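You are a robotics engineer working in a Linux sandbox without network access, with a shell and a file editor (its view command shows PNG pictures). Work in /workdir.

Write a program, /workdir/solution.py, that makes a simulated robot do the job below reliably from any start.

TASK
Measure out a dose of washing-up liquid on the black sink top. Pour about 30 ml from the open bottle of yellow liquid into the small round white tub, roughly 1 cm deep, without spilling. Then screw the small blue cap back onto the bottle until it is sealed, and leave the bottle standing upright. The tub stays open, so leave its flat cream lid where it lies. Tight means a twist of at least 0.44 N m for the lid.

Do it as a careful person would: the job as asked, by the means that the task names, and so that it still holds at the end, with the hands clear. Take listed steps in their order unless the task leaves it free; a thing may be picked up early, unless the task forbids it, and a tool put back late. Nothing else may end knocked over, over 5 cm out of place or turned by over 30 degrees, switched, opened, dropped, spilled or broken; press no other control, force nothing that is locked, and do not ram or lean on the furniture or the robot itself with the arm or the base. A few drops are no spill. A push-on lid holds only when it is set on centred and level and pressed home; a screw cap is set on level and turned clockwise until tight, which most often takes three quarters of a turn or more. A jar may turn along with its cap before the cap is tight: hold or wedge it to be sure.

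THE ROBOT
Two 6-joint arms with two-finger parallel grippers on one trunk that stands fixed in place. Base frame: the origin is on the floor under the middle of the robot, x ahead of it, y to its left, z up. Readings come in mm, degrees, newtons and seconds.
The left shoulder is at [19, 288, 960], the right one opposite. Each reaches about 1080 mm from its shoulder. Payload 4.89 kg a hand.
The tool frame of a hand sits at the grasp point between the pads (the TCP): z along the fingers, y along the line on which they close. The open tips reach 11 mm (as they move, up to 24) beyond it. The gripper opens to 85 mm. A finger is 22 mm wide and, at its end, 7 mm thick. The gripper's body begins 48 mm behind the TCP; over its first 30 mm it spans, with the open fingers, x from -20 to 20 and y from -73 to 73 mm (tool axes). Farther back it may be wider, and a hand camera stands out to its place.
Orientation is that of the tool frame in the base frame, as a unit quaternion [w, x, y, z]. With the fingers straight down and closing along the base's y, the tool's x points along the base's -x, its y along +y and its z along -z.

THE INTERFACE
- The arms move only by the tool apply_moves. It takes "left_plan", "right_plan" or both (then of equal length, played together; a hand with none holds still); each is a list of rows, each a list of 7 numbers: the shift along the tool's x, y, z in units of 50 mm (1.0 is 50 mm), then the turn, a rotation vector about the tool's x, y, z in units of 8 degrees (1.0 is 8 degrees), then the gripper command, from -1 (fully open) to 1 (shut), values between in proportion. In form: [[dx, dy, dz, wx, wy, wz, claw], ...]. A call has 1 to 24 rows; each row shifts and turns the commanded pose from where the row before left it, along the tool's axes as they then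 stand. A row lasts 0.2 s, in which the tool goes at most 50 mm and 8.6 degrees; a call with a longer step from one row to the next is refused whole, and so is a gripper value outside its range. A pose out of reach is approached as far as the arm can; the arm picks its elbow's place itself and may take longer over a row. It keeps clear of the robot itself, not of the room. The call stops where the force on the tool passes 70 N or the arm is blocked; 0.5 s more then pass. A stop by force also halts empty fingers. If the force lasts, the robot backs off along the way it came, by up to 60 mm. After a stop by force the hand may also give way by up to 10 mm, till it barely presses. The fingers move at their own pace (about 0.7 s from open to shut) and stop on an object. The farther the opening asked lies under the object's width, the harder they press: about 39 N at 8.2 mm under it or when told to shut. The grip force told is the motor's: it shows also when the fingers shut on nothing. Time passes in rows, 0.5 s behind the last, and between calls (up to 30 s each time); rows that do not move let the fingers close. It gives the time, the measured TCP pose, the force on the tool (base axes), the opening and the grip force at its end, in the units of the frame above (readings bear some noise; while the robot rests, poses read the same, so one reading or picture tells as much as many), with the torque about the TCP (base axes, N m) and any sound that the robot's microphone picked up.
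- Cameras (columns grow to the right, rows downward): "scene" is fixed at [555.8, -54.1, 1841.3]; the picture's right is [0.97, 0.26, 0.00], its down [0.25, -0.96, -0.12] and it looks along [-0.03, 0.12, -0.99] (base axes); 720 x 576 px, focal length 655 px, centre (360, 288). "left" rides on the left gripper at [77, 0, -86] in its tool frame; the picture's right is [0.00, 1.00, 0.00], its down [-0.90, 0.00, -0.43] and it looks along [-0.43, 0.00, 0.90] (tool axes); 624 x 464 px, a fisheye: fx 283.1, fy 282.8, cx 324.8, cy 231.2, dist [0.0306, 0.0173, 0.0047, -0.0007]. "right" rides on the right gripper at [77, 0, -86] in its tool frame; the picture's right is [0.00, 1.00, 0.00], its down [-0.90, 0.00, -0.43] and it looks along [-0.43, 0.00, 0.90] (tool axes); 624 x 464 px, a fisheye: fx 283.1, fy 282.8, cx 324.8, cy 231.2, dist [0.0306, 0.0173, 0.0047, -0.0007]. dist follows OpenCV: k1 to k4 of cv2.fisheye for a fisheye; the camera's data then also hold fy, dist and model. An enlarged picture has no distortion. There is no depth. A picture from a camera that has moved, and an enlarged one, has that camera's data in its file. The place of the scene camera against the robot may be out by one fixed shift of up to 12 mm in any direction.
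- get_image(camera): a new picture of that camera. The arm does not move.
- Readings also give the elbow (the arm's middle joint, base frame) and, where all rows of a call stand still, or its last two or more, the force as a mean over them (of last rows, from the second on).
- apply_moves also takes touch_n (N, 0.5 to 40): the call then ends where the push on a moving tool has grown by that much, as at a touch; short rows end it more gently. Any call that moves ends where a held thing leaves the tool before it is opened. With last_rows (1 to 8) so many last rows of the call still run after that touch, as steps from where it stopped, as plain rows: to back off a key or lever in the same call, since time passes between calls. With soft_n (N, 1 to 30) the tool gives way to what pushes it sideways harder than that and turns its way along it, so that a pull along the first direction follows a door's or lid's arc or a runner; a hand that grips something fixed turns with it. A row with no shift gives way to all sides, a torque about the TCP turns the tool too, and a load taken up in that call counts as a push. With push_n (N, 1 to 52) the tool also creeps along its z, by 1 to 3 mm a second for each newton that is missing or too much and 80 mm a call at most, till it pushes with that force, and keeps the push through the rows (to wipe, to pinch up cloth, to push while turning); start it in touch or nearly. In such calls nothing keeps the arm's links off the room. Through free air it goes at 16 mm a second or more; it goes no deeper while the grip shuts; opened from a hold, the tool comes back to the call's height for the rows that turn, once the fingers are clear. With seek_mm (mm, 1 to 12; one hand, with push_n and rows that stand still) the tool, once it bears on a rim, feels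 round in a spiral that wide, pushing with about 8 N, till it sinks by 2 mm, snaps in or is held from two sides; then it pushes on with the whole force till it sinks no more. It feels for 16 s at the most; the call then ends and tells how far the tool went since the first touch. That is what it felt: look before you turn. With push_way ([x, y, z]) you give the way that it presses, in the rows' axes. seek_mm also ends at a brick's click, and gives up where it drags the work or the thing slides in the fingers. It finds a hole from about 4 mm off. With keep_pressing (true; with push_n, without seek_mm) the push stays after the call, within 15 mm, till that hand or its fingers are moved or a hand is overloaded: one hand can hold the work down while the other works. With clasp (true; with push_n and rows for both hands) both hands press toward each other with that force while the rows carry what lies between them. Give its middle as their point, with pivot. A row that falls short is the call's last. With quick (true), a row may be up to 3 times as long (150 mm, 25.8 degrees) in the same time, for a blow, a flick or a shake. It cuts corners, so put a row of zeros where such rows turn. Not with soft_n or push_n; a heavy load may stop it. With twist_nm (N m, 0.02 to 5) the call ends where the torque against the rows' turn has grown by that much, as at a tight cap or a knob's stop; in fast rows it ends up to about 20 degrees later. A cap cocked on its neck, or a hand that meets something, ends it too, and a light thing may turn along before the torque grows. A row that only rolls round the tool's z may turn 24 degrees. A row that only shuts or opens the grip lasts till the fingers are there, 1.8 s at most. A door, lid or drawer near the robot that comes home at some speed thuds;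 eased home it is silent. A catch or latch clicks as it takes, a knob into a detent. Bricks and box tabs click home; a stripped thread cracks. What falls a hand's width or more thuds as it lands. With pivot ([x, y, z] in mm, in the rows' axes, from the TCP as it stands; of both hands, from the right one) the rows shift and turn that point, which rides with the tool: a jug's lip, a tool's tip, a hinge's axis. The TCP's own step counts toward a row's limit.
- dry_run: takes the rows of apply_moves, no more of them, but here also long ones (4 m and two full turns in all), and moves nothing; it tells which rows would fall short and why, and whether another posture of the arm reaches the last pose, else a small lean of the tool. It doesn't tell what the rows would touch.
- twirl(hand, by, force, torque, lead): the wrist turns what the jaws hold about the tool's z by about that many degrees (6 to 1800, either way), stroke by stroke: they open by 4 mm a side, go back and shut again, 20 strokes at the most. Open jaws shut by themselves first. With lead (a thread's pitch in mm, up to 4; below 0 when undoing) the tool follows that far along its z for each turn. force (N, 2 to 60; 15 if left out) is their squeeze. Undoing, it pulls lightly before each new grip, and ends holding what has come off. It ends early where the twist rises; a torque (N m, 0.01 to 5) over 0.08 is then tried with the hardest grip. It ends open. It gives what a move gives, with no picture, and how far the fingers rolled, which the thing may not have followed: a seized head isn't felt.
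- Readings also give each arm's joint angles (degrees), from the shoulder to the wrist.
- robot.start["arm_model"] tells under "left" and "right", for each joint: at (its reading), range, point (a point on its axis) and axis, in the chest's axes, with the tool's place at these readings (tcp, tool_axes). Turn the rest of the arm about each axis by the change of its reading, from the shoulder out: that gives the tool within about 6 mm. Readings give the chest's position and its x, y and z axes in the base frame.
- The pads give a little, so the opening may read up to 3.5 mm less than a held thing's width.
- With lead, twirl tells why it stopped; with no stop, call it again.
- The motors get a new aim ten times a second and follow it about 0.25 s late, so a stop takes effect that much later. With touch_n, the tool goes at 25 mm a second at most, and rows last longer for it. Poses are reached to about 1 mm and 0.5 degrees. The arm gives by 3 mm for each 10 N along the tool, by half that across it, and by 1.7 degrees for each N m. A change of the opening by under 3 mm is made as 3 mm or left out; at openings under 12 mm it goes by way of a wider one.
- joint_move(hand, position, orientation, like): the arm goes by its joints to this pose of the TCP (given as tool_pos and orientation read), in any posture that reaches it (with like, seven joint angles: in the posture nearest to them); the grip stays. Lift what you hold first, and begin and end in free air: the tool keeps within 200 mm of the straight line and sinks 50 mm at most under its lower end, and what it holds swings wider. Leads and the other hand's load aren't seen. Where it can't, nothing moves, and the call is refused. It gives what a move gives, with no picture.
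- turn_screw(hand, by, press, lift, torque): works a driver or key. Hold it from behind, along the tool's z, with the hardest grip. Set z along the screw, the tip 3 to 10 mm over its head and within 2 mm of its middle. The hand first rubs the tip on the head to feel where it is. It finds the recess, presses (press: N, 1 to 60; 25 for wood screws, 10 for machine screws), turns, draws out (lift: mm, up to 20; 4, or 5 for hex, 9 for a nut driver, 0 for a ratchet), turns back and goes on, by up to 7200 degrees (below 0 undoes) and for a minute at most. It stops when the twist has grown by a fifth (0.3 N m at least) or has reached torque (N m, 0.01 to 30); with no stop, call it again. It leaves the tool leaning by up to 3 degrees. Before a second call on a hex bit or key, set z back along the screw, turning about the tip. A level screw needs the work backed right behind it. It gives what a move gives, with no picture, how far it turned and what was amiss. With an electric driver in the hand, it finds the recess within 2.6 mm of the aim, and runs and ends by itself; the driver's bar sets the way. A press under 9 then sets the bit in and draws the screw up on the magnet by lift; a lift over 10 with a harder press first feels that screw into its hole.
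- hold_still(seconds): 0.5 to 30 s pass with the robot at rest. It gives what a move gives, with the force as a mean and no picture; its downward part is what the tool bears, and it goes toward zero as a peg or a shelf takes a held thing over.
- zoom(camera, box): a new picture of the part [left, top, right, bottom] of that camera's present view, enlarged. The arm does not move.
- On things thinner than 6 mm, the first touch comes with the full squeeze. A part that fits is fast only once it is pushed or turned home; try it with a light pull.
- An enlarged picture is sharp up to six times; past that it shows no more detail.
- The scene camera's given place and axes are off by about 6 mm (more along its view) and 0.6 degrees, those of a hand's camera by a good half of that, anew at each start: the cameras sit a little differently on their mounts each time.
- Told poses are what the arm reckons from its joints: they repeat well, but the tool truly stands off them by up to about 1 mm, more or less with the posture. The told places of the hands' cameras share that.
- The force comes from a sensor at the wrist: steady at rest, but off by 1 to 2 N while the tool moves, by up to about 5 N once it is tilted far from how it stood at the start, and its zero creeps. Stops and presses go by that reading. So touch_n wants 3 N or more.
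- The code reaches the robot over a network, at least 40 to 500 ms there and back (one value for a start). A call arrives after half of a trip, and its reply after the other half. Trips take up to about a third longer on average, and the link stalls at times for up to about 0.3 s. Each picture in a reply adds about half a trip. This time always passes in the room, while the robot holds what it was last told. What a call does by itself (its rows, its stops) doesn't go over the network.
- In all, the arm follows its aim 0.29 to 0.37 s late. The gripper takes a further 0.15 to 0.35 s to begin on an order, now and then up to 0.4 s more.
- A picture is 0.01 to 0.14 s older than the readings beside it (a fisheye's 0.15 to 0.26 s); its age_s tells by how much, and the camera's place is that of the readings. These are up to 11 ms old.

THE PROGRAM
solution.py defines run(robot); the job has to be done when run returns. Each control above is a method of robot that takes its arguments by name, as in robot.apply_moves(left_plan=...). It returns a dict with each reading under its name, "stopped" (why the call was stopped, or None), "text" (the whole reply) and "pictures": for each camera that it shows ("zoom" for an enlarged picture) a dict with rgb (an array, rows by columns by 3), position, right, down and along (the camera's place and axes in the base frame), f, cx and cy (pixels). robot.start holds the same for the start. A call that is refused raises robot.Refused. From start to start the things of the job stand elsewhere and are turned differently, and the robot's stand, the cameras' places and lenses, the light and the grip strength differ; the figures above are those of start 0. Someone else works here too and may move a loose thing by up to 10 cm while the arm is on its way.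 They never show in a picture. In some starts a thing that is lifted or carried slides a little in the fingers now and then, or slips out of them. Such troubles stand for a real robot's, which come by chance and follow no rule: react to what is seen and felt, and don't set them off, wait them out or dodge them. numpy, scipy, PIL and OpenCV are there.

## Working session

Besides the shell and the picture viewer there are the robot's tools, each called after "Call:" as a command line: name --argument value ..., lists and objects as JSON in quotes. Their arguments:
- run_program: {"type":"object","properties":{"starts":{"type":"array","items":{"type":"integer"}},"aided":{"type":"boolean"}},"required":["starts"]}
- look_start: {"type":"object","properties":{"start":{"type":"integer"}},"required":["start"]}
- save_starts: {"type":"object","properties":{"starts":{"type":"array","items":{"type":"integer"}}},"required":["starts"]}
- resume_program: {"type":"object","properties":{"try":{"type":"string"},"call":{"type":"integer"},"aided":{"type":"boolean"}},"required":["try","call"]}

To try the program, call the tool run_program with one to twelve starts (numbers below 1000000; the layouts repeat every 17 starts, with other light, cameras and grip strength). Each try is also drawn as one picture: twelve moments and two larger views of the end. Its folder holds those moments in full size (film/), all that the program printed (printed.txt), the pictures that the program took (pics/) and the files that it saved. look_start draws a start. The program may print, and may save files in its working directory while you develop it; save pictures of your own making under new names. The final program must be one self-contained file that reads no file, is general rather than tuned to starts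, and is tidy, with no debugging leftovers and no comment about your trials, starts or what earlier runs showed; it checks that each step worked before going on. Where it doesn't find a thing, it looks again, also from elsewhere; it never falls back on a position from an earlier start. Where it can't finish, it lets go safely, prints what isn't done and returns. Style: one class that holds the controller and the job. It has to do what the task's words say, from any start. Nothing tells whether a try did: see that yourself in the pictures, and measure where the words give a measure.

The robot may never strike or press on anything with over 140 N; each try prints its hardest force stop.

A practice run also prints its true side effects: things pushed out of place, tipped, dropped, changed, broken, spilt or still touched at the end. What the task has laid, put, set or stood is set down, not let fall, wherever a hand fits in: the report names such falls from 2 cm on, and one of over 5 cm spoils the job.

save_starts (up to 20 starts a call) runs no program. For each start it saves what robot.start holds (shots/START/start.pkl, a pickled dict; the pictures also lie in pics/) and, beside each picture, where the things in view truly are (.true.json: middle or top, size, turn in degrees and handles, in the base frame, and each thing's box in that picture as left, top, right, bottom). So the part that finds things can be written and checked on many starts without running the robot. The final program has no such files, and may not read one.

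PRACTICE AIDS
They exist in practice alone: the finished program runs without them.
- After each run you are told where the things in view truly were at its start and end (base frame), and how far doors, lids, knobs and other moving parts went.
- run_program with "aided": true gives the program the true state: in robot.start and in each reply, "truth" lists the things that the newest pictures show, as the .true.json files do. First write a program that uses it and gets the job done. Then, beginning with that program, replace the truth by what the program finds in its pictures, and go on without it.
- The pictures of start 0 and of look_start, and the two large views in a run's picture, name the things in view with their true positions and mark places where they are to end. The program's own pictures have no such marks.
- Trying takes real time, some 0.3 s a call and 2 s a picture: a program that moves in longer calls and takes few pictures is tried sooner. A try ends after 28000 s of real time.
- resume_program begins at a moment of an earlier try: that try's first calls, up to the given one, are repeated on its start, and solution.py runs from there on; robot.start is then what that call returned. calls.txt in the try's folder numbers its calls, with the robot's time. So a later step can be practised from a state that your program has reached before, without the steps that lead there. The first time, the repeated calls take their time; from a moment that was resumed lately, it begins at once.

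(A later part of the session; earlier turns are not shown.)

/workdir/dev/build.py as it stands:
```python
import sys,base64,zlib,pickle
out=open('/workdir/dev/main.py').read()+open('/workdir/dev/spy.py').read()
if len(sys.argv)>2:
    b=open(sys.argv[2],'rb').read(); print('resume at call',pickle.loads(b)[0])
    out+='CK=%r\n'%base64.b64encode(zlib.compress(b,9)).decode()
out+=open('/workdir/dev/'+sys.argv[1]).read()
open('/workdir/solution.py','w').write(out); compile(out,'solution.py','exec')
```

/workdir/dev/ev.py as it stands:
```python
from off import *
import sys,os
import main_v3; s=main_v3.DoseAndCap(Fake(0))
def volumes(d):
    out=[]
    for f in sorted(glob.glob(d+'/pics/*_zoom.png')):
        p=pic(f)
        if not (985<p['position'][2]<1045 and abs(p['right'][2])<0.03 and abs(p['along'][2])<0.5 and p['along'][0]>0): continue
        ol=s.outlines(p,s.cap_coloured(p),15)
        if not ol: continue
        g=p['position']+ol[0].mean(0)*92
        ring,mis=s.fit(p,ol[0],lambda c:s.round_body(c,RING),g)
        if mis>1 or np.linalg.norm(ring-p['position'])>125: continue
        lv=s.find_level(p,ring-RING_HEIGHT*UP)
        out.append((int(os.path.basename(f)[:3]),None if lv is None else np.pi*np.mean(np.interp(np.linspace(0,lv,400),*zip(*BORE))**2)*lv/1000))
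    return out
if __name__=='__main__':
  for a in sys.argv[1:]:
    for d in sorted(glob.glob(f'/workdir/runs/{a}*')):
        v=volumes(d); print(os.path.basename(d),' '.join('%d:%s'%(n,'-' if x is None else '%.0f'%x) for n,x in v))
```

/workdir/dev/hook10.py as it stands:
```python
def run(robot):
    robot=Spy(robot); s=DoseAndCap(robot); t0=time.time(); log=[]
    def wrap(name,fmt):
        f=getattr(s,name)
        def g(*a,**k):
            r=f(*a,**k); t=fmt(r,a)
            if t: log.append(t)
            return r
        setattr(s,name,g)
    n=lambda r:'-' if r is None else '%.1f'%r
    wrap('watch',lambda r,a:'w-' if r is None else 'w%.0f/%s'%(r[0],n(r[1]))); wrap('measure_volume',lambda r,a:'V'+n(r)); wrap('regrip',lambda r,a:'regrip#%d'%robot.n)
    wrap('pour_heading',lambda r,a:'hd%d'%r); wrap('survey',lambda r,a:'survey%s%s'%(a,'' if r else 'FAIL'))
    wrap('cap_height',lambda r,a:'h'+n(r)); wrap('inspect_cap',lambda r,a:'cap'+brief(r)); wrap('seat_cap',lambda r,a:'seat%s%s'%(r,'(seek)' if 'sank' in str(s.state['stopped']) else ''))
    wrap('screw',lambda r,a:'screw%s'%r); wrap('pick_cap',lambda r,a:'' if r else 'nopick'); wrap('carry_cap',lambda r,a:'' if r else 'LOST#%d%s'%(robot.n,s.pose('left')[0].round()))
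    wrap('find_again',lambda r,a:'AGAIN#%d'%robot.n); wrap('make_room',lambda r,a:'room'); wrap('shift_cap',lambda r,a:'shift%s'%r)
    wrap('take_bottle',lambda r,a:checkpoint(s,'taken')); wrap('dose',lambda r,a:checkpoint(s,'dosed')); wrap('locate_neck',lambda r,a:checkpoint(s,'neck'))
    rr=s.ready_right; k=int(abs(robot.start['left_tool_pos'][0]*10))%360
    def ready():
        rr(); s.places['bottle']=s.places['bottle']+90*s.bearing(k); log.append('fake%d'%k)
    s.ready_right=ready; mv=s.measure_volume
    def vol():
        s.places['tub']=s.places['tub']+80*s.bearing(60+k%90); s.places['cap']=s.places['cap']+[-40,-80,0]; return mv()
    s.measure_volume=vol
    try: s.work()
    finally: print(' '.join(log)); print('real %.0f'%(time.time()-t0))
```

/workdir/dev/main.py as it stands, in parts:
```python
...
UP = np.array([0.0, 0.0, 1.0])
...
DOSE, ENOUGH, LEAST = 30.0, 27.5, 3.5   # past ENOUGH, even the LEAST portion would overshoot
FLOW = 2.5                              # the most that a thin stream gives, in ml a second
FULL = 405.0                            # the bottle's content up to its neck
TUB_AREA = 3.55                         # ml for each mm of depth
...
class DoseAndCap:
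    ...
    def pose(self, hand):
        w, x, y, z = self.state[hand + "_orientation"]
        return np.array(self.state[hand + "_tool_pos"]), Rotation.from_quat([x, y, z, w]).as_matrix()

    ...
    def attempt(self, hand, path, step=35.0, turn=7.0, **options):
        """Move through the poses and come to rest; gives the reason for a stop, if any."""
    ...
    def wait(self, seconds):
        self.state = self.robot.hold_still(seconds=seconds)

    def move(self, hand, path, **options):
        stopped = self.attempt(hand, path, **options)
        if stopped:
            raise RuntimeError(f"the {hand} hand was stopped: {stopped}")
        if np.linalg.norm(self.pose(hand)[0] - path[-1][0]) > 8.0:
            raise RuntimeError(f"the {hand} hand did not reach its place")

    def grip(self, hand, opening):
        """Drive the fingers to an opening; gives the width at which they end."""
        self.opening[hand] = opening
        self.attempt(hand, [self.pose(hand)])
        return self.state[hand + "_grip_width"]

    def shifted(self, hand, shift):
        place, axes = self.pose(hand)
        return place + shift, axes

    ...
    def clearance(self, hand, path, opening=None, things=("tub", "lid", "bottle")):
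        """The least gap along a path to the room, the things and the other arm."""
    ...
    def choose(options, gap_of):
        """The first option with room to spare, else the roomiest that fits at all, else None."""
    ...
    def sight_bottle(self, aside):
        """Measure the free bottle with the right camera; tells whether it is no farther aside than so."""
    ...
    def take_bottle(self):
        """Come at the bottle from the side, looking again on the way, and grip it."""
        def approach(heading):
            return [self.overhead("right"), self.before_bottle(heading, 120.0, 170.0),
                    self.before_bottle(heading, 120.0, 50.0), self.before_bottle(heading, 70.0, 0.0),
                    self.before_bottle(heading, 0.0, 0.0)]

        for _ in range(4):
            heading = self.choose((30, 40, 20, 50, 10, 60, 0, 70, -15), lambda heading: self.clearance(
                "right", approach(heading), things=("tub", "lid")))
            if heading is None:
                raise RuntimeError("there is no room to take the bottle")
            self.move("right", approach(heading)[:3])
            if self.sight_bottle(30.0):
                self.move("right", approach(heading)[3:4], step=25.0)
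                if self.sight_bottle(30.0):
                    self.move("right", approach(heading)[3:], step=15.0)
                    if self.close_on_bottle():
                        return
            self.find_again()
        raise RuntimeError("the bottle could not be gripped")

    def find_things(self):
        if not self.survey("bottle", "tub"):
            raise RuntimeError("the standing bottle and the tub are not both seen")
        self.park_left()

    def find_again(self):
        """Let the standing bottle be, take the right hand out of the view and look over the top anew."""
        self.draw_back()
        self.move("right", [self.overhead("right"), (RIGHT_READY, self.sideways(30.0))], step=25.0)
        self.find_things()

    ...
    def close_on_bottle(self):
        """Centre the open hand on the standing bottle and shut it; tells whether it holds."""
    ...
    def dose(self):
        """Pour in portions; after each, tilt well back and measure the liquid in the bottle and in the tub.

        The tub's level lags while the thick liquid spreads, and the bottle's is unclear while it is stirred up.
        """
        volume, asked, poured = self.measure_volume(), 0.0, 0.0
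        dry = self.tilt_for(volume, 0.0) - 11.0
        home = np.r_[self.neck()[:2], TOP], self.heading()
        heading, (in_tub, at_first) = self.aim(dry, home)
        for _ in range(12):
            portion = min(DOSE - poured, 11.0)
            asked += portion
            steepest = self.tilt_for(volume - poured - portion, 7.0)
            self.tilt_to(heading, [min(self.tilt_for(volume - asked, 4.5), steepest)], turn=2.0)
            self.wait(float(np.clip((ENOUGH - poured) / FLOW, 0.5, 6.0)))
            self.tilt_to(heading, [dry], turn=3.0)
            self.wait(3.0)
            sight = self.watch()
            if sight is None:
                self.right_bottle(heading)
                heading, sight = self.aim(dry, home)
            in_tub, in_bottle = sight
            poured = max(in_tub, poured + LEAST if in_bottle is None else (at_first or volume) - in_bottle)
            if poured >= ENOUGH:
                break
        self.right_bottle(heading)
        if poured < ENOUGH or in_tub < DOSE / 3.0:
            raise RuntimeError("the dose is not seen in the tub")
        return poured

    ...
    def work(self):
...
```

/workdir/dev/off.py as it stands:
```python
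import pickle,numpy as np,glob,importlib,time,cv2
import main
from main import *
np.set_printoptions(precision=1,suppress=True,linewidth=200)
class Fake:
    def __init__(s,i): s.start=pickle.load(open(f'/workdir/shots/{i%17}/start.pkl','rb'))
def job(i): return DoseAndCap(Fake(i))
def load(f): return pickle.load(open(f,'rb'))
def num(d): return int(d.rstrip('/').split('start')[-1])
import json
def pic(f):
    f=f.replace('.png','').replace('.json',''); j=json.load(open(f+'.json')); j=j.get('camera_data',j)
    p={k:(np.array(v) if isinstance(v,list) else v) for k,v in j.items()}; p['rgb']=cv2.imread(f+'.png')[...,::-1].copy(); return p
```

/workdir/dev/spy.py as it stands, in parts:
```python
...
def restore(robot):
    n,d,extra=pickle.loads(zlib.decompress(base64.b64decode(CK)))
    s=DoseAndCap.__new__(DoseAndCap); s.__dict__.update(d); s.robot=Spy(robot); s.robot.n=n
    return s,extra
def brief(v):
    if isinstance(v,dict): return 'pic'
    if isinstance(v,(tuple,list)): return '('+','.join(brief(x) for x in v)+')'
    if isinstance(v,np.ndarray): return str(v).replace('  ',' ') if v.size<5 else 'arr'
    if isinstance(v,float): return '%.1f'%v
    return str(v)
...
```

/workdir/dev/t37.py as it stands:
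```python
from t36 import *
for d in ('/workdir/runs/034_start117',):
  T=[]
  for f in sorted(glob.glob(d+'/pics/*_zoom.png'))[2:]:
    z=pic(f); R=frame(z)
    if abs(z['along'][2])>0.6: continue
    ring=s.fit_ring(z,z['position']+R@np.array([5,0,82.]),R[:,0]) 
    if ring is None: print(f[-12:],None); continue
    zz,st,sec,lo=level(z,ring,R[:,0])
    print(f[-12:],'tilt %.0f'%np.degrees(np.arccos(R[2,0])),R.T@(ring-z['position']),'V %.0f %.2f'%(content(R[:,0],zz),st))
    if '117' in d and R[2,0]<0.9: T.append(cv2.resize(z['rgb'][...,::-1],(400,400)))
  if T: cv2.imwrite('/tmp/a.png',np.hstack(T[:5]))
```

Call:
run_program --starts '[121,116,117]'

```text
start 121: the program ran to its end; ended at 231 s after 115 calls; force stops 0; side effects: none; picture: runs/036_start121/film.png
truly, at the start (base frame, mm): detergent bottle middle [511.0, 34.0, 934.0], turned -145.0 degrees; food tub middle [517.0, -193.0, 844.0], turned -28.0 degrees; silicone spoon middle [550.0, 398.0, 965.0], turned -90.0 degrees; silicone spoon middle [503.0, 445.0, 966.0], turned 180.0 degrees; air fryer timer dial middle [748.0, 297.0, 1066.0], turned to 0.0 degrees (shut 0.0, open 270.0); white cloth middle [545.0, 599.0, 1264.0], its own corners [[448.0, 604.0, 955.0], [642.0, 595.0, 947.0], [653.0, 615.0, 1160.0], [446.0, 605.0, 1156.0]], 3% lying open; silicone spoon middle [597.0, 445.0, 965.0], turned 0.0 degrees; air fryer temperature dial middle [748.0, 387.0, 1066.0], turned to 0.0 degrees (shut 0.0, open 270.0); silicone spoon middle [550.0, 490.0, 961.0], turned 89.0 degrees
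truly, at the end (base frame, mm): detergent bottle middle [647.0, -33.0, 934.0], turned -126.0 degrees; food tub middle [517.0, -193.0, 844.0], turned -28.0 degrees; lid middle [647.0, -33.0, 1034.0], turned 7.0 degrees; silicone spoon middle [503.0, 445.0, 966.0], turned 180.0 degrees; silicone spoon middle [550.0, 398.0, 965.0], turned -90.0 degrees; lid middle [770.0, -50.0, 835.0], turned -90.0 degrees; white cloth middle [545.0, 599.0, 1264.0], its own corners [[448.0, 604.0, 955.0], [642.0, 595.0, 947.0], [653.0, 615.0, 1160.0], [446.0, 605.0, 1156.0]], 3% lying open; soap dispenser pump middle [920.0, -22.0, 988.0], slid to -0.0 (shut 0.0, open 13.0); silicone spoon middle [597.0, 445.0, 965.0], turned 0.0 degrees; silicone spoon middle [550.0, 490.0, 961.0], turned 89.0 degrees; kitchen tap lever middle [900.0, -269.0, 1029.0], turned to 0.0 degrees (shut 0.0, open 90.0); air fryer timer dial middle [748.0, 297.0, 1066.0], turned to 0.0 degrees (shut 0.0, open 270.0); air fryer temperature dial middle [748.0, 387.0, 1066.0], turned to 0.0 degrees (shut 0.0, open 270.0); utensil pot middle [550.0, 445.0, 898.0], turned -90.0 degrees; soap dispenser middle [920.0, -32.0, 898.0], turned -90.0 degrees; sponge middle [928.0, -182.0, 850.0]
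truly, parts that move: air fryer timer dial turns from 0 (shut) to 270 (open) degrees: 0 at the start, 0 to 0 on the way, 0 at the end; air fryer temperature dial turns from 0 (shut) to 270 (open) degrees: 0 at the start, 0 to 0 on the way, 0 at the end; kitchen tap lever turns from 0 (shut) to 90 (open) degrees: 0 at the start, 0 to 0 on the way, 0 at the end; soap dispenser pump slides from 0 (shut) to 13 (open) mm: -0 at the start, -0 to -0 on the way, -0 at the end; air fryer basket slides from 0 (shut) to 145 (open) mm: 0 at the start, 0 to 0 on the way, 0 at the end
Poured about 30 ml into the tub.
The dose is in the tub, and the closed bottle stands upright.
survey('bottle', 'tub') V308.4 hd-10 w-6/306.5 w-5/303.7 w-7/298.4 w15/291.9 w20/283.9 w29/276.6 regrip#71 cap([570.7 169.8 838. ],[0. 0. 1.]) seatTrue h15.4 screwTrue h12.4 h12.4
real 775

start 116: the program ran to its end; ended at 243 s after 127 calls; force stops 0; side effects: none; picture: runs/036_start116/film.png
truly, at the start (base frame, mm): detergent bottle middle [583.0, 44.0, 934.0], turned -155.0 degrees; food tub middle [531.0, -127.0, 844.0], turned 83.0 degrees; silicone spoon middle [550.0, 398.0, 965.0], turned -90.0 degrees; air fryer timer dial middle [748.0, 297.0, 1066.0], turned to 0.0 degrees (shut 0.0, open 270.0); silicone spoon middle [503.0, 445.0, 966.0], turned 180.0 degrees; air fryer temperature dial middle [748.0, 387.0, 1066.0], turned to 0.0 degrees (shut 0.0, open 270.0); silicone spoon middle [597.0, 445.0, 965.0], turned 0.0 degrees; silicone spoon middle [550.0, 491.0, 961.0], turned 89.0 degrees; white cloth middle [545.0, 599.0, 1264.0], its own corners [[448.0, 604.0, 955.0], [642.0, 595.0, 947.0], [653.0, 616.0, 1160.0], [446.0, 606.0, 1156.0]], 3% lying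 open; squashed roll of baking paper middle [830.0, 390.0, 1176.0], turned -90.0 degrees; utensil pot middle [550.0, 445.0, 898.0], turned -90.0 degrees; lid middle [570.0, 170.0, 838.0], turned -90.0 degrees; air fryer basket middle [804.0, 342.0, 922.0], slid to 0.0 (shut 0.0, open 145.0)
truly, at the end (base frame, mm): detergent bottle middle [639.0, -42.0, 934.0], turned -155.0 degrees; food tub middle [531.0, -127.0, 844.0], turned 83.0 degrees; lid middle [639.0, -42.0, 1034.0], turned 7.0 degrees; silicone spoon middle [503.0, 445.0, 966.0], turned 180.0 degrees; silicone spoon middle [550.0, 398.0, 965.0], turned -90.0 degrees; lid middle [770.0, -50.0, 835.0], turned -90.0 degrees; white cloth middle [545.0, 599.0, 1264.0], its own corners [[448.0, 604.0, 955.0], [642.0, 595.0, 947.0], [653.0, 616.0, 1160.0], [446.0, 606.0, 1156.0]], 3% lying open; silicone spoon middle [597.0, 445.0, 965.0], turned 0.0 degrees; silicone spoon middle [550.0, 491.0, 961.0], turned 89.0 degrees; kitchen tap lever middle [900.0, -269.0, 1029.0], turned to 0.0 degrees (shut 0.0, open 90.0); air fryer timer dial middle [748.0, 297.0, 1066.0], turned to 0.0 degrees (shut 0.0, open 270.0); air fryer temperature dial middle [748.0, 387.0, 1066.0], turned to 0.0 degrees (shut 0.0, open 270.0); soap dispenser pump middle [920.0, 100.0, 988.0], slid to -0.0 (shut 0.0, open 13.0); utensil pot middle [550.0, 445.0, 898.0], turned -90.0 degrees; sponge middle [928.0, -60.0, 850.0]; plastic tray middle [928.0, -100.0, 841.0], turned -90.0 degrees
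truly, parts that move: air fryer timer dial turns from 0 (shut) to 270 (open) degrees: 0 at the start, 0 to 0 on the way, 0 at the end; air fryer temperature dial turns from 0 (shut) to 270 (open) degrees: 0 at the start, 0 to 0 on the way, 0 at the end; air fryer basket slides from 0 (shut) to 145 (open) mm: 0 at the start, 0 to 0 on the way, 0 at the end; soap dispenser pump slides from 0 (shut) to 13 (open) mm: -0 at the start, -0 to -0 on the way, -0 at the end; kitchen tap lever turns from 0 (shut) to 90 (open) degrees: 0 at the start, 0 to 0 on the way, 0 at the end
Poured about 31 ml into the tub.
The dose is in the tub, and the closed bottle stands upright.
survey('bottle', 'tub') V318.1 hd0 regrip#25 regrip#34 w-6/320.9 w-6/316.4 w7/310.9 w15/303.8 w24/295.0 w24/289.8 regrip#85 cap([571.1 170.2 838. ],[0. 0. 1.]) seatTrue h15.3 screwTrue h12.1 h12.2
real 790

start 117: the program ran to its end; ended at 236 s after 122 calls; force stops 0; side effects: none; picture: runs/036_start117/film.png
truly, at the start (base frame, mm): detergent bottle middle [610.0, -42.0, 934.0], turned -113.0 degrees; food tub middle [808.0, -152.0, 844.0], turned 1.0 degrees; silicone spoon middle [550.0, 398.0, 965.0], turned -90.0 degrees; air fryer timer dial middle [748.0, 297.0, 1066.0], turned to 0.0 degrees (shut 0.0, open 270.0); lid middle [570.0, 170.0, 838.0], turned -90.0 degrees; silicone spoon middle [503.0, 445.0, 966.0], turned 180.0 degrees; air fryer temperature dial middle [748.0, 387.0, 1066.0], turned to 0.0 degrees (shut 0.0, open 270.0); silicone spoon middle [597.0, 445.0, 965.0], turned 0.0 degrees; silicone spoon middle [550.0, 490.0, 961.0], turned 89.0 degrees; utensil pot middle [550.0, 445.0, 898.0], turned -90.0 degrees
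truly, at the end (base frame, mm): detergent bottle middle [627.0, -51.0, 934.0], turned -95.0 degrees; food tub middle [808.0, -152.0, 844.0], turned 1.0 degrees; lid middle [627.0, -51.0, 1034.0], turned 11.0 degrees; silicone spoon middle [503.0, 445.0, 966.0], turned 180.0 degrees; silicone spoon middle [550.0, 398.0, 965.0], turned -90.0 degrees; white cloth middle [545.0, 599.0, 1264.0], its own corners [[448.0, 604.0, 955.0], [642.0, 595.0, 947.0], [653.0, 615.0, 1160.0], [446.0, 605.0, 1156.0]], 3% lying open; lid middle [770.0, -50.0, 835.0], turned -90.0 degrees; silicone spoon middle [597.0, 445.0, 965.0], turned 0.0 degrees; soap dispenser pump middle [920.0, -111.0, 988.0], slid to -0.0 (shut 0.0, open 13.0); silicone spoon middle [550.0, 490.0, 961.0], turned 89.0 degrees; kitchen tap lever middle [900.0, -269.0, 1029.0], turned to 0.0 degrees (shut 0.0, open 90.0); air fryer timer dial middle [748.0, 297.0, 1066.0], turned to 0.0 degrees (shut 0.0, open 270.0); air fryer temperature dial middle [748.0, 387.0, 1066.0], turned to 0.0 degrees (shut 0.0, open 270.0); utensil pot middle [550.0, 445.0, 898.0], turned -90.0 degrees; soap dispenser middle [920.0, -121.0, 898.0], turned -90.0 degrees; squashed roll of baking paper middle [830.0, 390.0, 1176.0], turned -90.0 degrees
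truly, parts that move: air fryer timer dial turns from 0 (shut) to 270 (open) degrees: 0 at the start, 0 to 0 on the way, 0 at the end; air fryer temperature dial turns from 0 (shut) to 270 (open) degrees: 0 at the start, 0 to 0 on the way, 0 at the end; kitchen tap lever turns from 0 (shut) to 90 (open) degrees: 0 at the start, 0 to 0 on the way, 0 at the end; soap dispenser pump slides from 0 (shut) to 13 (open) mm: -0 at the start, -0 to -0 on the way, -0 at the end; air fryer basket slides from 0 (shut) to 145 (open) mm: 0 at the start, 0 to 0 on the way, 0 at the end
Poured about 29 ml into the tub.
The dose is in the tub, and the closed bottle stands upright.
survey('bottle', 'tub') V330.8 hd60 w-6/317.2 w-5/312.9 w-3/302.7 w14/295.3 w18/287.9 regrip#61 survey('cap',) cap([569.8 170. 838. ],[0. 0. 1.]) seatTrue h15.2 screwTrue h12.2 h12.2
real 771
```

```bash
cd /workdir/dev; python ev.py 036; sed -i "s#034_start117#036_start117#" t37.py; python t37.py 2>/dev/null; python - <<'E'
import cv2,numpy as np,glob
fs=sorted(glob.glob('/workdir/runs/036_start117/pics/*_right.png'))[2:]
f=sorted(glob.glob('/workdir/runs/036_start117/pics/*_left.png'))[-1]
ims=[cv2.imread(f)[:,190:] for f in fs]
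cv2.imwrite('/tmp/a.png',np.hstack(ims))
E
```

```text
036_start116 16:318 20:316 24:318 27:320 30:317 33:318 35:327 38:320 41:316 44:317 46:316 94:288 96:289 98:289 102:285 105:284
036_start117 16:328 19:329 24:330 27:329 68:308 70:310 74:305 77:305
036_start121 16:308 20:307 24:307 26:308 29:307 78:276 80:277 82:278 86:278 89:278
016_zoom.png tilt 1 [ 6.6 -0.6 79.7] V 328 0.31
019_zoom.png tilt 0 [ 6.  -3.  79.2] V 330 0.29
024_zoom.png tilt 1 [ 6.  -2.9 78.9] V 330 0.27
027_zoom.png tilt nan [ 6.  -3.2 79.5] V 329 0.21
029_zoom.png tilt 65 [ 6.1 -4.7 85.3] V 316 0.22
038_zoom.png tilt 65 [ 6.1 -4.2 83.5] V 311 0.21
046_zoom.png tilt 66 [ 5.8 -4.4 84.3] V 301 0.21
054_zoom.png tilt 66 [ 5.7 -4.2 83.6] V 294 0.21
062_zoom.png tilt 66 [ 5.8 -4.4 84.3] V 287 0.21
068_zoom.png tilt 1 [ 5.2 -2.3 76. ] V 307 0.30
070_zoom.png tilt nan [ 1.7 -1.9 74. ] V 310 0.33
074_zoom.png tilt 0 [ 1.2 -1.5 80.6] V 305 0.32
077_zoom.png tilt 0 [ 6.4 -1.6 80.2] V 305 0.33
118_zoom.png None
```

View /tmp/a.png

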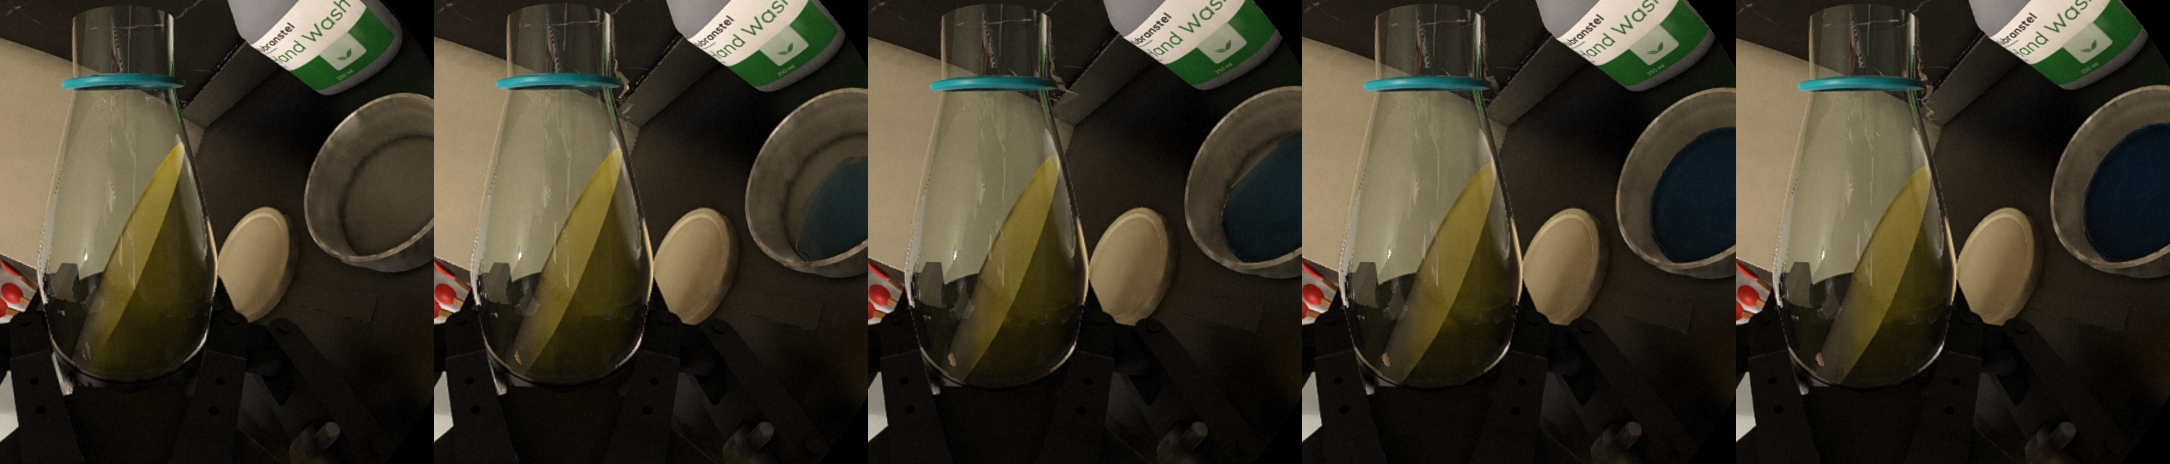

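```bash
cd /workdir/dev; python - <<'E'
s=open('main.py').read()
s=s.replace('''            in_tub, in_bottle = sight
            poured = max(in_tub, poured + LEAST if in_bottle is None else (at_first or volume) - in_bottle)
            if poured >= ENOUGH:
''','''            risen, (in_tub, in_bottle) = sight[0] > max(in_tub + 2.0, 10.0), sight
            poured = poured + LEAST if in_bottle is None else (at_first or volume) - in_bottle
            poured = np.clip(poured, in_tub, in_tub + LAG if risen else np.inf)
            if poured >= ENOUGH:
''')
s=s.replace('''FULL = 405.0 ''','''LAG = 6.0                               # the most that a rising level in the tub shows too little
FULL = 405.0 ''')
old=s[s.index('        for _ in range(4):\n            heading = self.choose((30, 40'):s.index('    def find_things(')]
new='''        for _ in range(4):
            heading = self.choose((30, 40, 20, 50, 10, 60, 0, 70, -15), lambda heading: self.clearance(
                "right", approach(heading), things=("tub", "lid")))
            if heading is None:
                raise RuntimeError("there is no room to take the bottle")
            self.move("right", approach(heading)[:2])
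            for leg, step in ((2, 30.0), (3, 25.0), (4, 15.0)):
                if not self.sight_bottle(30.0):
                    break
                self.move("right", [approach(heading)[leg]], step=step)
            else:
                if self.close_on_bottle():
                    return
            self.find_again()
        raise RuntimeError("the bottle could not be gripped")

'''
s=s.replace(old,new)
open('main.py','w').write(s)
E
sed -i "s/wrap('find_again'/wrap('sight_bottle',lambda r,a:'b%s%s'%(str(r)[0],s.places['bottle'][:2].round())); wrap('find_again'/" hook10.py; python build.py hook10.py
```

```text
(no output)
```

Call:
run_program --starts '[126,127]'

```text
start 126: the program ran to its end; ended at 260 s after 154 calls; force stops 0; side effects: none; picture: runs/037_start126/film.png
truly, at the start (base frame, mm): detergent bottle middle [537.0, -36.0, 934.0], turned -179.0 degrees; food tub middle [548.0, -192.0, 844.0], turned 58.0 degrees; silicone spoon middle [550.0, 398.0, 965.0], turned -90.0 degrees
truly, at the end (base frame, mm): detergent bottle middle [638.0, -44.0, 934.0], turned -169.0 degrees; food tub middle [548.0, -192.0, 844.0], turned 58.0 degrees; lid middle [638.0, -44.0, 1034.0], turned 8.0 degrees; silicone spoon middle [503.0, 445.0, 966.0], turned 180.0 degrees; silicone spoon middle [550.0, 398.0, 965.0], turned -90.0 degrees; lid middle [770.0, -50.0, 835.0], turned -90.0 degrees; white cloth middle [545.0, 599.0, 1264.0], its own corners [[448.0, 604.0, 955.0], [642.0, 595.0, 947.0], [653.0, 615.0, 1160.0], [446.0, 605.0, 1156.0]], 3% lying open; silicone spoon middle [597.0, 445.0, 965.0], turned 0.0 degrees; silicone spoon middle [550.0, 490.0, 961.0], turned 89.0 degrees; soap dispenser pump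 middle [934.0, -80.0, 988.0], slid to -0.0 (shut 0.0, open 13.0); kitchen tap lever middle [900.0, -269.0, 1029.0], turned to 0.0 degrees (shut 0.0, open 90.0); air fryer timer dial middle [748.0, 297.0, 1066.0], turned to 0.0 degrees (shut 0.0, open 270.0); air fryer temperature dial middle [748.0, 387.0, 1066.0], turned to 0.0 degrees (shut 0.0, open 270.0); utensil pot middle [550.0, 445.0, 898.0], turned -90.0 degrees; soap dispenser middle [934.0, -90.0, 898.0], turned -90.0 degrees; squashed roll of baking paper middle [830.0, 390.0, 1176.0], turned -90.0 degrees
truly, parts that move: air fryer timer dial turns from 0 (shut) to 270 (open) degrees: 0 at the start, 0 to 0 on the way, 0 at the end; air fryer temperature dial turns from 0 (shut) to 270 (open) degrees: 0 at the start, 0 to 0 on the way, 0 at the end; soap dispenser pump slides from 0 (shut) to 13 (open) mm: -0 at the start, -0 to -0 on the way, -0 at the end; kitchen tap lever turns from 0 (shut) to 90 (open) degrees: 0 at the start, 0 to 0 on the way, 0 at the end; air fryer basket slides from 0 (shut) to 145 (open) mm: 0 at the start, 0 to 0 on the way, 0 at the end
Poured about 31 ml into the tub.
The dose is in the tub, and the closed bottle stands upright.
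survey('bottle', 'tub') fake122 bF[491.  36.] survey('bottle', 'tub') AGAIN#16 bT[535. -38.] bT[538. -36.] bT[539. -36.] bT[540. -35.] V322.2 hd-10 w- survey('bottle', 'tub') AGAIN#51 bT[537. -36.] bT[539. -35.] bT[540. -35.] bT[541. -34.] hd0 w-6/319.4 w-7/313.9 w11/305.2 w20/296.5 w20/288.3 bT[640. -43.] regrip#109 cap([571.4 169.8 838. ],[0. 0. 1.]) seatTrue h15.5 screwTrue h12.1 h12.1
real 630

start 127: the program ran to its end; ended at 323 s after 193 calls; force stops 0; side effects: none; picture: runs/037_start127/film.png
truly, at the start (base frame, mm): detergent bottle middle [681.0, 90.0, 934.0], turned -128.0 degrees; food tub middle [531.0, -165.0, 844.0], turned 47.0 degrees; air fryer timer dial middle [748.0, 297.0, 1066.0], turned to 0.0 degrees (shut 0.0, open 270.0); silicone spoon middle [550.0, 398.0, 965.0], turned -90.0 degrees; air fryer temperature dial middle [748.0, 387.0, 1066.0], turned to 0.0 degrees (shut 0.0, open 270.0); silicone spoon middle [597.0, 445.0, 965.0], turned 0.0 degrees; silicone spoon middle [503.0, 445.0, 966.0], turned 180.0 degrees; squashed roll of baking paper middle [830.0, 390.0, 1176.0], turned -90.0 degrees; white cloth middle [545.0, 599.0, 1264.0], its own corners [[448.0, 604.0, 955.0], [642.0, 595.0, 947.0], [653.0, 616.0, 1160.0], [446.0, 606.0, 1156.0]], 3% lying open; silicone spoon middle [550.0, 491.0, 961.0], turned 89.0 degrees; utensil pot middle [550.0, 445.0, 898.0], turned -90.0 degrees; air fryer basket middle [804.0, 342.0, 922.0], slid to 0.0 (shut 0.0, open 145.0); lid middle [570.0, 170.0, 838.0], turned -90.0 degrees
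truly, at the end (base frame, mm): detergent bottle middle [645.0, -31.0, 934.0], turned -125.0 degrees; food tub middle [531.0, -165.0, 844.0], turned 47.0 degrees; lid middle [645.0, -31.0, 1034.0], turned 9.0 degrees; silicone spoon middle [503.0, 445.0, 966.0], turned 180.0 degrees; silicone spoon middle [550.0, 398.0, 965.0], turned -90.0 degrees; lid middle [770.0, -50.0, 835.0], turned -90.0 degrees; white cloth middle [545.0, 599.0, 1264.0], its own corners [[448.0, 604.0, 955.0], [642.0, 595.0, 947.0], [653.0, 616.0, 1160.0], [446.0, 606.0, 1156.0]], 3% lying open; soap dispenser pump middle [920.0, -113.0, 988.0], slid to -0.0 (shut 0.0, open 13.0); silicone spoon middle [597.0, 445.0, 965.0], turned 0.0 degrees; silicone spoon middle [550.0, 491.0, 961.0], turned 89.0 degrees; kitchen tap lever middle [900.0, -269.0, 1029.0], turned to 0.0 degrees (shut 0.0, open 90.0); air fryer timer dial middle [748.0, 297.0, 1066.0], turned to 0.0 degrees (shut 0.0, open 270.0); air fryer temperature dial middle [748.0, 387.0, 1066.0], turned to 0.0 degrees (shut 0.0, open 270.0); utensil pot middle [550.0, 445.0, 898.0], turned -90.0 degrees; soap dispenser middle [920.0, -123.0, 898.0], turned -90.0 degrees; squashed roll of baking paper middle [830.0, 390.0, 1176.0], turned -90.0 degrees
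truly, parts that move: air fryer timer dial turns from 0 (shut) to 270 (open) degrees: 0 at the start, 0 to 0 on the way, 0 at the end; air fryer temperature dial turns from 0 (shut) to 270 (open) degrees: 0 at the start, 0 to 0 on the way, 0 at the end; air fryer basket slides from 0 (shut) to 145 (open) mm: 0 at the start, 0 to 0 on the way, 0 at the end; kitchen tap lever turns from 0 (shut) to 90 (open) degrees: 0 at the start, 0 to 0 on the way, 0 at the end; soap dispenser pump slides from 0 (shut) to 13 (open) mm: -0 at the start, -0 to -0 on the way, -0 at the end
Poured about 28 ml into the tub.
The dose is in the tub, and the closed bottle stands upright.
survey('bottle', 'tub') fake140 bF[611. 150.] survey('bottle', 'tub') AGAIN#16 bT[677.  82.] bT[680.  84.] bT[680.  85.] bT[679.  84.] V291.6 hd0 bT[676.  90.] regrip#37 bT[679.  92.] regrip#45 w- survey('bottle', 'tub') AGAIN#76 bT[683.  86.] bT[687.  88.] bT[687.  89.] bT[685.  88.] hd0 w-6/294.6 w-7/289.2 w-0/284.3 w12/278.0 w20/273.9 w28/266.7 bT[536. -14.] regrip#140 bT[641. -35.] regrip#152 cap([570.8 169.4 838. ],[0. 0. 1.]) seatTrue h15.1 screwTrue h12.1 h12.0
real 814
```

```bash
cd /workdir/dev; python ev.py 037; cat hook7.py; ls ../runs/023_start14 ../runs/025*; cat ../runs/025*/printed.txt | cut -c1-200 | tail -30; cp main.py main_v4.py
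```

```text
037_start126 30:320 34:320 38:321 41:320 47:320 49:320 51:321 72:321 76:320 79:321 81:321 120:289 122:291 124:291 128:291 131:292
037_start127 31:288 34:290 45:290 54:- 72:294 75:294 77:294 79:297 82:297 103:290 106:290 109:289 112:290 114:289 116:288 161:268 164:257 167:256 169:256 172:- 174:262 177:258 180:258
def run(robot):
    s,x=restore(robot); robot=s.robot; T=robot.T; t0=time.time()
    trace(s,'sight_cap','closed_end','pick_cap','carry_cap','cap_in_hand','seat_cap','cap_height','screw','make_room','shift_cap','survey',truth=('sight_cap','cap_height','cap_in_hand'))
    m,top=s.inspect_cap(); s.shift_cap(m,-UP)
    m,top=s.inspect_cap(); checkpoint(s,'side')
    away=top*np.sign(top[0]); s.shift_cap(m,away)
    m,top=s.inspect_cap(); checkpoint(s,'inv')
    s.shift_cap(m,-UP)
    m,top=s.inspect_cap(); away=top*np.sign(top[0]); s.shift_cap(m,away)
    m,top=s.inspect_cap()
    print('calls',robot.n,'real %.0f'%(time.time()-t0))
../runs/023_start14:
calls.txt
ck_neck.pkl
film
film.png
pics
printed.txt
solution.py

../runs/025_start14:
calls.txt
ck_inv.pkl
ck_side.pkl
film
film.png
pics
printed.txt
solution.py
#84 122s sight_cap  -> ([570.8 170. 838. ],[0. 0. 1.],pic) T[570.0, 170.0, 838.0] t0
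#84 122s closed_end  -> [0. 0. 1.] 
#90 127s sight_cap  -> ([570.5 170. 838. ],[0. 0. 1.],pic) T[570.0, 170.0, 838.0] t0
#92 130s pick_cap ([570.8 170. 838. ],0,35,[ 4.1 0. 21.6]) -> True 
#94 139s carry_cap  -> True 
#97 144s shift_cap  -> True 
#101 153s sight_cap  -> ([601.9 98.4 846. ],[-1. -0.3 0. ],pic) T[602.0, 98.0, 846.0] t90
#104 155s sight_cap  -> ([601.  98.1 846. ],[-1. -0.3 0. ],pic) T[602.0, 98.0, 846.0] t90
#104 155s closed_end  -> [-1. -0.3 0. ] 
#130 166s sight_cap  -> ([602.4 98. 846. ],[-1. -0.3 0. ],pic) T[602.0, 98.0, 846.0] t90
#132 169s pick_cap ([601.  98.1 846. ],195.4,0,[-4.4 0. 10. ]) -> True 
#133 174s carry_cap  -> True 
#136 178s shift_cap  -> True 
#140 188s sight_cap  -> ([600.5 97. 838. ],[0. 0. 1.],pic) T[600.0, 97.0, 838.0] t180
#140 188s closed_end  -> [-0. -0. -1.] 
#146 193s sight_cap  -> None T[600.0, 97.0, 838.0] t180
#146 193s pick_cap ([600.5 97. 838. ],0,35,[ 4.1 0. 21.6]) -> False 
#148 195s shift_cap  -> True 
#151 200s sight_cap  -> ([600.1 96.9 838. ],[0. 0. 1.],pic) T[600.0, 97.0, 838.0] t180
#151 200s closed_end  -> [-0. -0. -1.] 
#157 205s sight_cap  -> None T[600.0, 97.0, 838.0] t180
#157 205s pick_cap ([600.1 96.9 838. ],0.0,25,[-1.3 0. 23.2]) -> False 
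#159 207s shift_cap  -> True 
#162 211s sight_cap  -> ([600.5 96.9 838. ],[0. 0. 1.],pic) T[600.0, 97.0, 838.0] t180
#162 211s closed_end  -> [-0. -0. -1.] 
calls 162 real 177
```

```bash
cd /workdir/dev; cat > hook14.py <<'E'
def run(robot):
    s,x=restore(robot); robot=s.robot; t0=time.time(); log=[]
    def wrap(name,fmt):
        f=getattr(s,name)
        def g(*a,**k):
            r=f(*a,**k); t=fmt(r,a)
            if t: log.append(t)
            return r
        setattr(s,name,g)
    n=lambda r:'-' if r is None else '%.1f'%r
    def T():
        c=robot.T.get('cap'); return 'T%s%s'%(c['centre'],c['tilt']) if c else ''
    wrap('survey',lambda r,a:'survey%s%s'%(a,'' if r else 'FAIL'))
    wrap('cap_height',lambda r,a:'h'+n(r)); wrap('inspect_cap',lambda r,a:'\n#%d cap'%robot.n+brief(r)+T()); wrap('seat_cap',lambda r,a:'seat%s%s'%(r,'(seek)' if 'sank' in str(s.state['stopped']) else ''))
    wrap('screw',lambda r,a:'screw%s'%r); wrap('pick_cap',lambda r,a:'pick%s%s'%(brief(a[1:3]),r)); wrap('carry_cap',lambda r,a:'' if r else 'LOST#%d%s'%(robot.n,s.pose('left')[0].round()))
    wrap('find_again',lambda r,a:'AGAIN#%d'%robot.n); wrap('make_room',lambda r,a:'room'); wrap('shift_cap',lambda r,a:'shift%s'%r)
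    cc=s.carry_cap; drops=list(DROPS)
    def carry(path):
        if len(path)==4 and drops:
            k,part=drops.pop(0); a,b=path[k-1],path[k]
            s.attempt('left',path[:k]+[(a[0]+part*(b[0]-a[0]),b[1])],step=15.0)
            s.opening['left']=40.; s.attempt('left',[s.shifted('left',UP)]); s.wait(1.5); s.grip('left',0.); log.append('DROP%s'%s.pose('left')[0].round())
            s.places.pop('cap',None); return False
        return cc(path)
    s.carry_cap=carry
    sb,ln=s.stand_bottle,s.locate_neck
    def once(): s.stand_bottle,s.locate_neck=sb,ln
    s.stand_bottle=lambda:None; s.locate_neck=once; s.pour=lambda:None
    try: s.work()
    finally: print(' '.join(log)); print('real %.0f'%(time.time()-t0))
E
(echo "DROPS=[(2,0.6),(2,1.0),(3,0.5)]"; cat hook14.py) > hook14a.py; python build.py hook14a.py ../runs/036_start121/ck_neck.pkl
```

```text
resume at call 80
```

Call:
resume_program --try "036_start121" --call 80 --aided true

```text
start 121: the program ran to its end; ended at 345 s after 105 calls; force stops 0; side effects: detergent/cap was dropped, not set down; picture: runs/038_start121/film.png
truly, at the start (base frame, mm): detergent bottle middle [511.0, 34.0, 934.0], turned -145.0 degrees; food tub middle [517.0, -193.0, 844.0], turned -28.0 degrees; silicone spoon middle [550.0, 398.0, 965.0], turned -90.0 degrees; silicone spoon middle [503.0, 445.0, 966.0], turned 180.0 degrees; air fryer timer dial middle [748.0, 297.0, 1066.0], turned to 0.0 degrees (shut 0.0, open 270.0); white cloth middle [545.0, 599.0, 1264.0], its own corners [[448.0, 604.0, 955.0], [642.0, 595.0, 947.0], [653.0, 615.0, 1160.0], [446.0, 605.0, 1156.0]], 3% lying open; silicone spoon middle [597.0, 445.0, 965.0], turned 0.0 degrees; air fryer temperature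 dial middle [748.0, 387.0, 1066.0], turned to 0.0 degrees (shut 0.0, open 270.0); silicone spoon middle [550.0, 490.0, 961.0], turned 89.0 degrees
truly, at the end (base frame, mm): detergent bottle middle [646.0, -33.0, 934.0], turned -126.0 degrees; food tub middle [517.0, -193.0, 844.0], turned -28.0 degrees; lid middle [646.0, -33.0, 1033.0], turned 6.0 degrees; silicone spoon middle [503.0, 445.0, 966.0], turned 180.0 degrees; silicone spoon middle [550.0, 398.0, 965.0], turned -90.0 degrees; white cloth middle [545.0, 599.0, 1264.0], its own corners [[448.0, 604.0, 955.0], [642.0, 595.0, 947.0], [653.0, 615.0, 1160.0], [446.0, 605.0, 1156.0]], 3% lying open; lid middle [770.0, -50.0, 835.0], turned -90.0 degrees; silicone spoon middle [597.0, 445.0, 965.0], turned 0.0 degrees; silicone spoon middle [550.0, 490.0, 961.0], turned 89.0 degrees; soap dispenser pump middle [920.0, -22.0, 988.0], slid to -0.0 (shut 0.0, open 13.0); kitchen tap lever middle [900.0, -269.0, 1029.0], turned to 0.0 degrees (shut 0.0, open 90.0); air fryer timer dial middle [748.0, 297.0, 1066.0], turned to 0.0 degrees (shut 0.0, open 270.0); air fryer temperature dial middle [748.0, 387.0, 1066.0], turned to 0.0 degrees (shut 0.0, open 270.0); utensil pot middle [550.0, 445.0, 898.0], turned -90.0 degrees; soap dispenser middle [920.0, -32.0, 898.0], turned -90.0 degrees; sponge middle [928.0, -182.0, 850.0]
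truly, parts that move: air fryer timer dial turns from 0 (shut) to 270 (open) degrees: 0 at the start, 0 to 0 on the way, 0 at the end; air fryer temperature dial turns from 0 (shut) to 270 (open) degrees: 0 at the start, 0 to 0 on the way, 0 at the end; kitchen tap lever turns from 0 (shut) to 90 (open) degrees: 0 at the start, 0 to 0 on the way, 0 at the end; soap dispenser pump slides from 0 (shut) to 13 (open) mm: -0 at the start, -0 to -0 on the way, -0 at the end; air fryer basket slides from 0 (shut) to 145 (open) mm: 0 at the start, 0 to 0 on the way, 0 at the end; sink cupboard middle door turns from 0 (shut) to 95 (open) degrees: 0 at the start, 0 to 0 on the way, 0 at the end
The dose is in the tub, and the closed bottle stands upright.

#83 cap([570.7 170. 838. ],[0. 0. 1.])T[570.0, 170.0, 838.0]0 pick(-90,-15)True DROP[ 605.   77. 1011.] h- survey('cap',) 
#107 cap([605.2 80.2 838. ],[0. 0. 1.])T[605.0, 80.0, 838.0]0 pick(-30,0)True DROP[ 606.   79. 1090.] h- survey('cap',) 
#128 cap([606.4 79.4 838. ],[0. 0. 1.])T[606.0, 79.0, 838.0]0 pick(-30,0)True DROP[ 628.   24. 1090.] h- survey('cap',) 
#155 cap([626.5 25. 838. ],[0. 0. 1.])T[627.0, 25.0, 838.0]0 pick(-60,30)True seatTrue h15.5 screwTrue h12.3 h12.4
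real 607
```

```bash
cd /workdir/dev; (echo "DROPS=[]"; sed "s/^    sb,ln=s.stand_bottle,s.locate_neck/    m,top=s.inspect_cap(); s.shift_cap(m,-UP); m,top=s.inspect_cap(); s.shift_cap(m,top*np.sign(top[0])); checkpoint(s,'inv')\n&/" hook14.py) > hook14a.py; python build.py hook14a.py ../runs/036_start117/ck_neck.pkl
```

```text
resume at call 67
```

Call:
resume_program --try "036_start117" --call 67 --aided true

```text
start 117: the program ran to its end; ended at 867 s after 475 calls; force stops 0; side effects: none; picture: runs/039_start117/film.png
truly, at the start (base frame, mm): detergent bottle middle [610.0, -42.0, 934.0], turned -113.0 degrees; food tub middle [808.0, -152.0, 844.0], turned 1.0 degrees; silicone spoon middle [550.0, 398.0, 965.0], turned -90.0 degrees; air fryer timer dial middle [748.0, 297.0, 1066.0], turned to 0.0 degrees (shut 0.0, open 270.0); lid middle [570.0, 170.0, 838.0], turned -90.0 degrees; silicone spoon middle [503.0, 445.0, 966.0], turned 180.0 degrees; air fryer temperature dial middle [748.0, 387.0, 1066.0], turned to 0.0 degrees (shut 0.0, open 270.0); silicone spoon middle [597.0, 445.0, 965.0], turned 0.0 degrees; silicone spoon middle [550.0, 490.0, 961.0], turned 89.0 degrees; utensil pot middle [550.0, 445.0, 898.0], turned -90.0 degrees
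truly, at the end (base frame, mm): detergent bottle middle [629.0, -44.0, 934.0], turned -94.0 degrees; food tub middle [808.0, -152.0, 844.0], turned 1.0 degrees; lid middle [770.0, -50.0, 835.0], turned -90.0 degrees; lid middle [657.0, 178.0, 838.0], turned -52.0 degrees; silicone spoon middle [503.0, 445.0, 966.0], turned 180.0 degrees; silicone spoon middle [550.0, 398.0, 965.0], turned -90.0 degrees; white cloth middle [545.0, 599.0, 1264.0], its own corners [[448.0, 604.0, 955.0], [642.0, 595.0, 947.0], [653.0, 615.0, 1160.0], [446.0, 605.0, 1156.0]], 3% lying open; soap dispenser pump middle [920.0, -111.0, 988.0], slid to -0.0 (shut 0.0, open 13.0); soap dispenser middle [920.0, -121.0, 898.0], turned -90.0 degrees; silicone spoon middle [597.0, 445.0, 965.0], turned 0.0 degrees; silicone spoon middle [550.0, 490.0, 961.0], turned 89.0 degrees; kitchen tap lever middle [900.0, -269.0, 1029.0], turned to 0.0 degrees (shut 0.0, open 90.0); air fryer timer dial middle [748.0, 297.0, 1066.0], turned to 0.0 degrees (shut 0.0, open 270.0); air fryer temperature dial middle [748.0, 387.0, 1066.0], turned to 0.0 degrees (shut 0.0, open 270.0); sponge middle [928.0, -271.0, 850.0]; utensil pot middle [550.0, 445.0, 898.0], turned -90.0 degrees
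truly, parts that move: air fryer timer dial turns from 0 (shut) to 270 (open) degrees: 0 at the start, 0 to 0 on the way, 0 at the end; air fryer temperature dial turns from 0 (shut) to 270 (open) degrees: 0 at the start, 0 to 0 on the way, 0 at the end; kitchen tap lever turns from 0 (shut) to 90 (open) degrees: 0 at the start, 0 to 0 on the way, 0 at the end; soap dispenser pump slides from 0 (shut) to 13 (open) mm: -0 at the start, -0 to -0 on the way, -0 at the end; air fryer basket slides from 0 (shut) to 145 (open) mm: 0 at the start, 0 to 0 on the way, 0 at the end
Not done: screw the cap on; leave the bottle standing, because the cap could not be screwed tight.
survey('cap',) 
#84 cap([569.8 170.4 838. ],[0. 0. 1.])T[570.0, 170.0, 838.0]0 pick(0,35)True LOST#93[571. 123. 906.] shiftTrue survey('cap',) 
#104 cap([643.7 165.8 838. ],[-0. -0. -1.])T[644.0, 166.0, 838.0]180 pick(-168.0,-50)True LOST#133[609. 137. 906.] shiftTrue h- survey('cap',) 
#149 cap([687.5 85.6 838. ],[-0. -0. -1.])T[689.0, 85.0, 838.0]180 pick(0,35)True shiftTrue 
#170 cap([593.7 104.4 846. ],[-1. -0.3 -0. ])T[595.0, 104.0, 846.0]90 pick(15.9,25)True shiftTrue 
#187 cap([593.9 99.4 838. ],[-0. -0. -1.])T[593.0, 99.0, 838.0]180 pick(0,35)True LOST#196[582.  98. 907.] shiftTrue h- survey('cap',) 
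#209 cap([632.6 173.5 838. ],[-0. -0. -1.])T[633.0, 174.0, 838.0]180 pick(-150,-55)True LOST#230[578.  95. 865.] shiftTrue h- survey('cap',) 
#242 cap([634.8 108.2 838. ],[-0. -0. -1.])T[635.0, 108.0, 838.0]180 pick(0,35)True shiftTrue 
#262 cap([595.4 101. 846. ],[-1. -0.3 -0. ])T[596.0, 101.0, 846.0]90 pick(15.6,25)True shiftTrue 
#279 cap([589.9 98.6 838. ],[-0. -0. -1.])T[590.0, 98.0, 838.0]180 pick(0,35)True shiftTrue 
#299 cap([594.4 101.6 846. ],[-1. -0.3 -0. ])T[595.0, 101.0, 846.0]90 pick(14.9,25)True LOST#309[584.  97. 864.] shiftTrue h- survey('cap',) 
#321 cap([567.3 116.5 838. ],[-0. -0. -1.])T[567.0, 116.0, 838.0]180 pick(0,35)True shiftTrue 
#341 cap([593.5 100.8 846. ],[-1. -0.2 -0. ])T[595.0, 100.0, 846.0]90 pick(14.1,25)True shiftTrue 
#358 cap([595. 100.1 838. ],[-0. -0. -1.])T[595.0, 100.0, 838.0]180 pick(0,35)True LOST#367[582.  98. 907.] shiftTrue h- survey('cap',) 
#380 cap([656.3 177.7 838. ],[0. 0. 1.])T[657.0, 178.0, 838.0]0 shiftFalse room 
#430 capNoneT[657.0, 178.0, 838.0]0 room 
#455 capNoneT[657.0, 178.0, 838.0]0 room 
#480 capNoneT[657.0, 178.0, 838.0]0 room 
#512 capNoneT[657.0, 178.0, 838.0]0 room
real 1848
```

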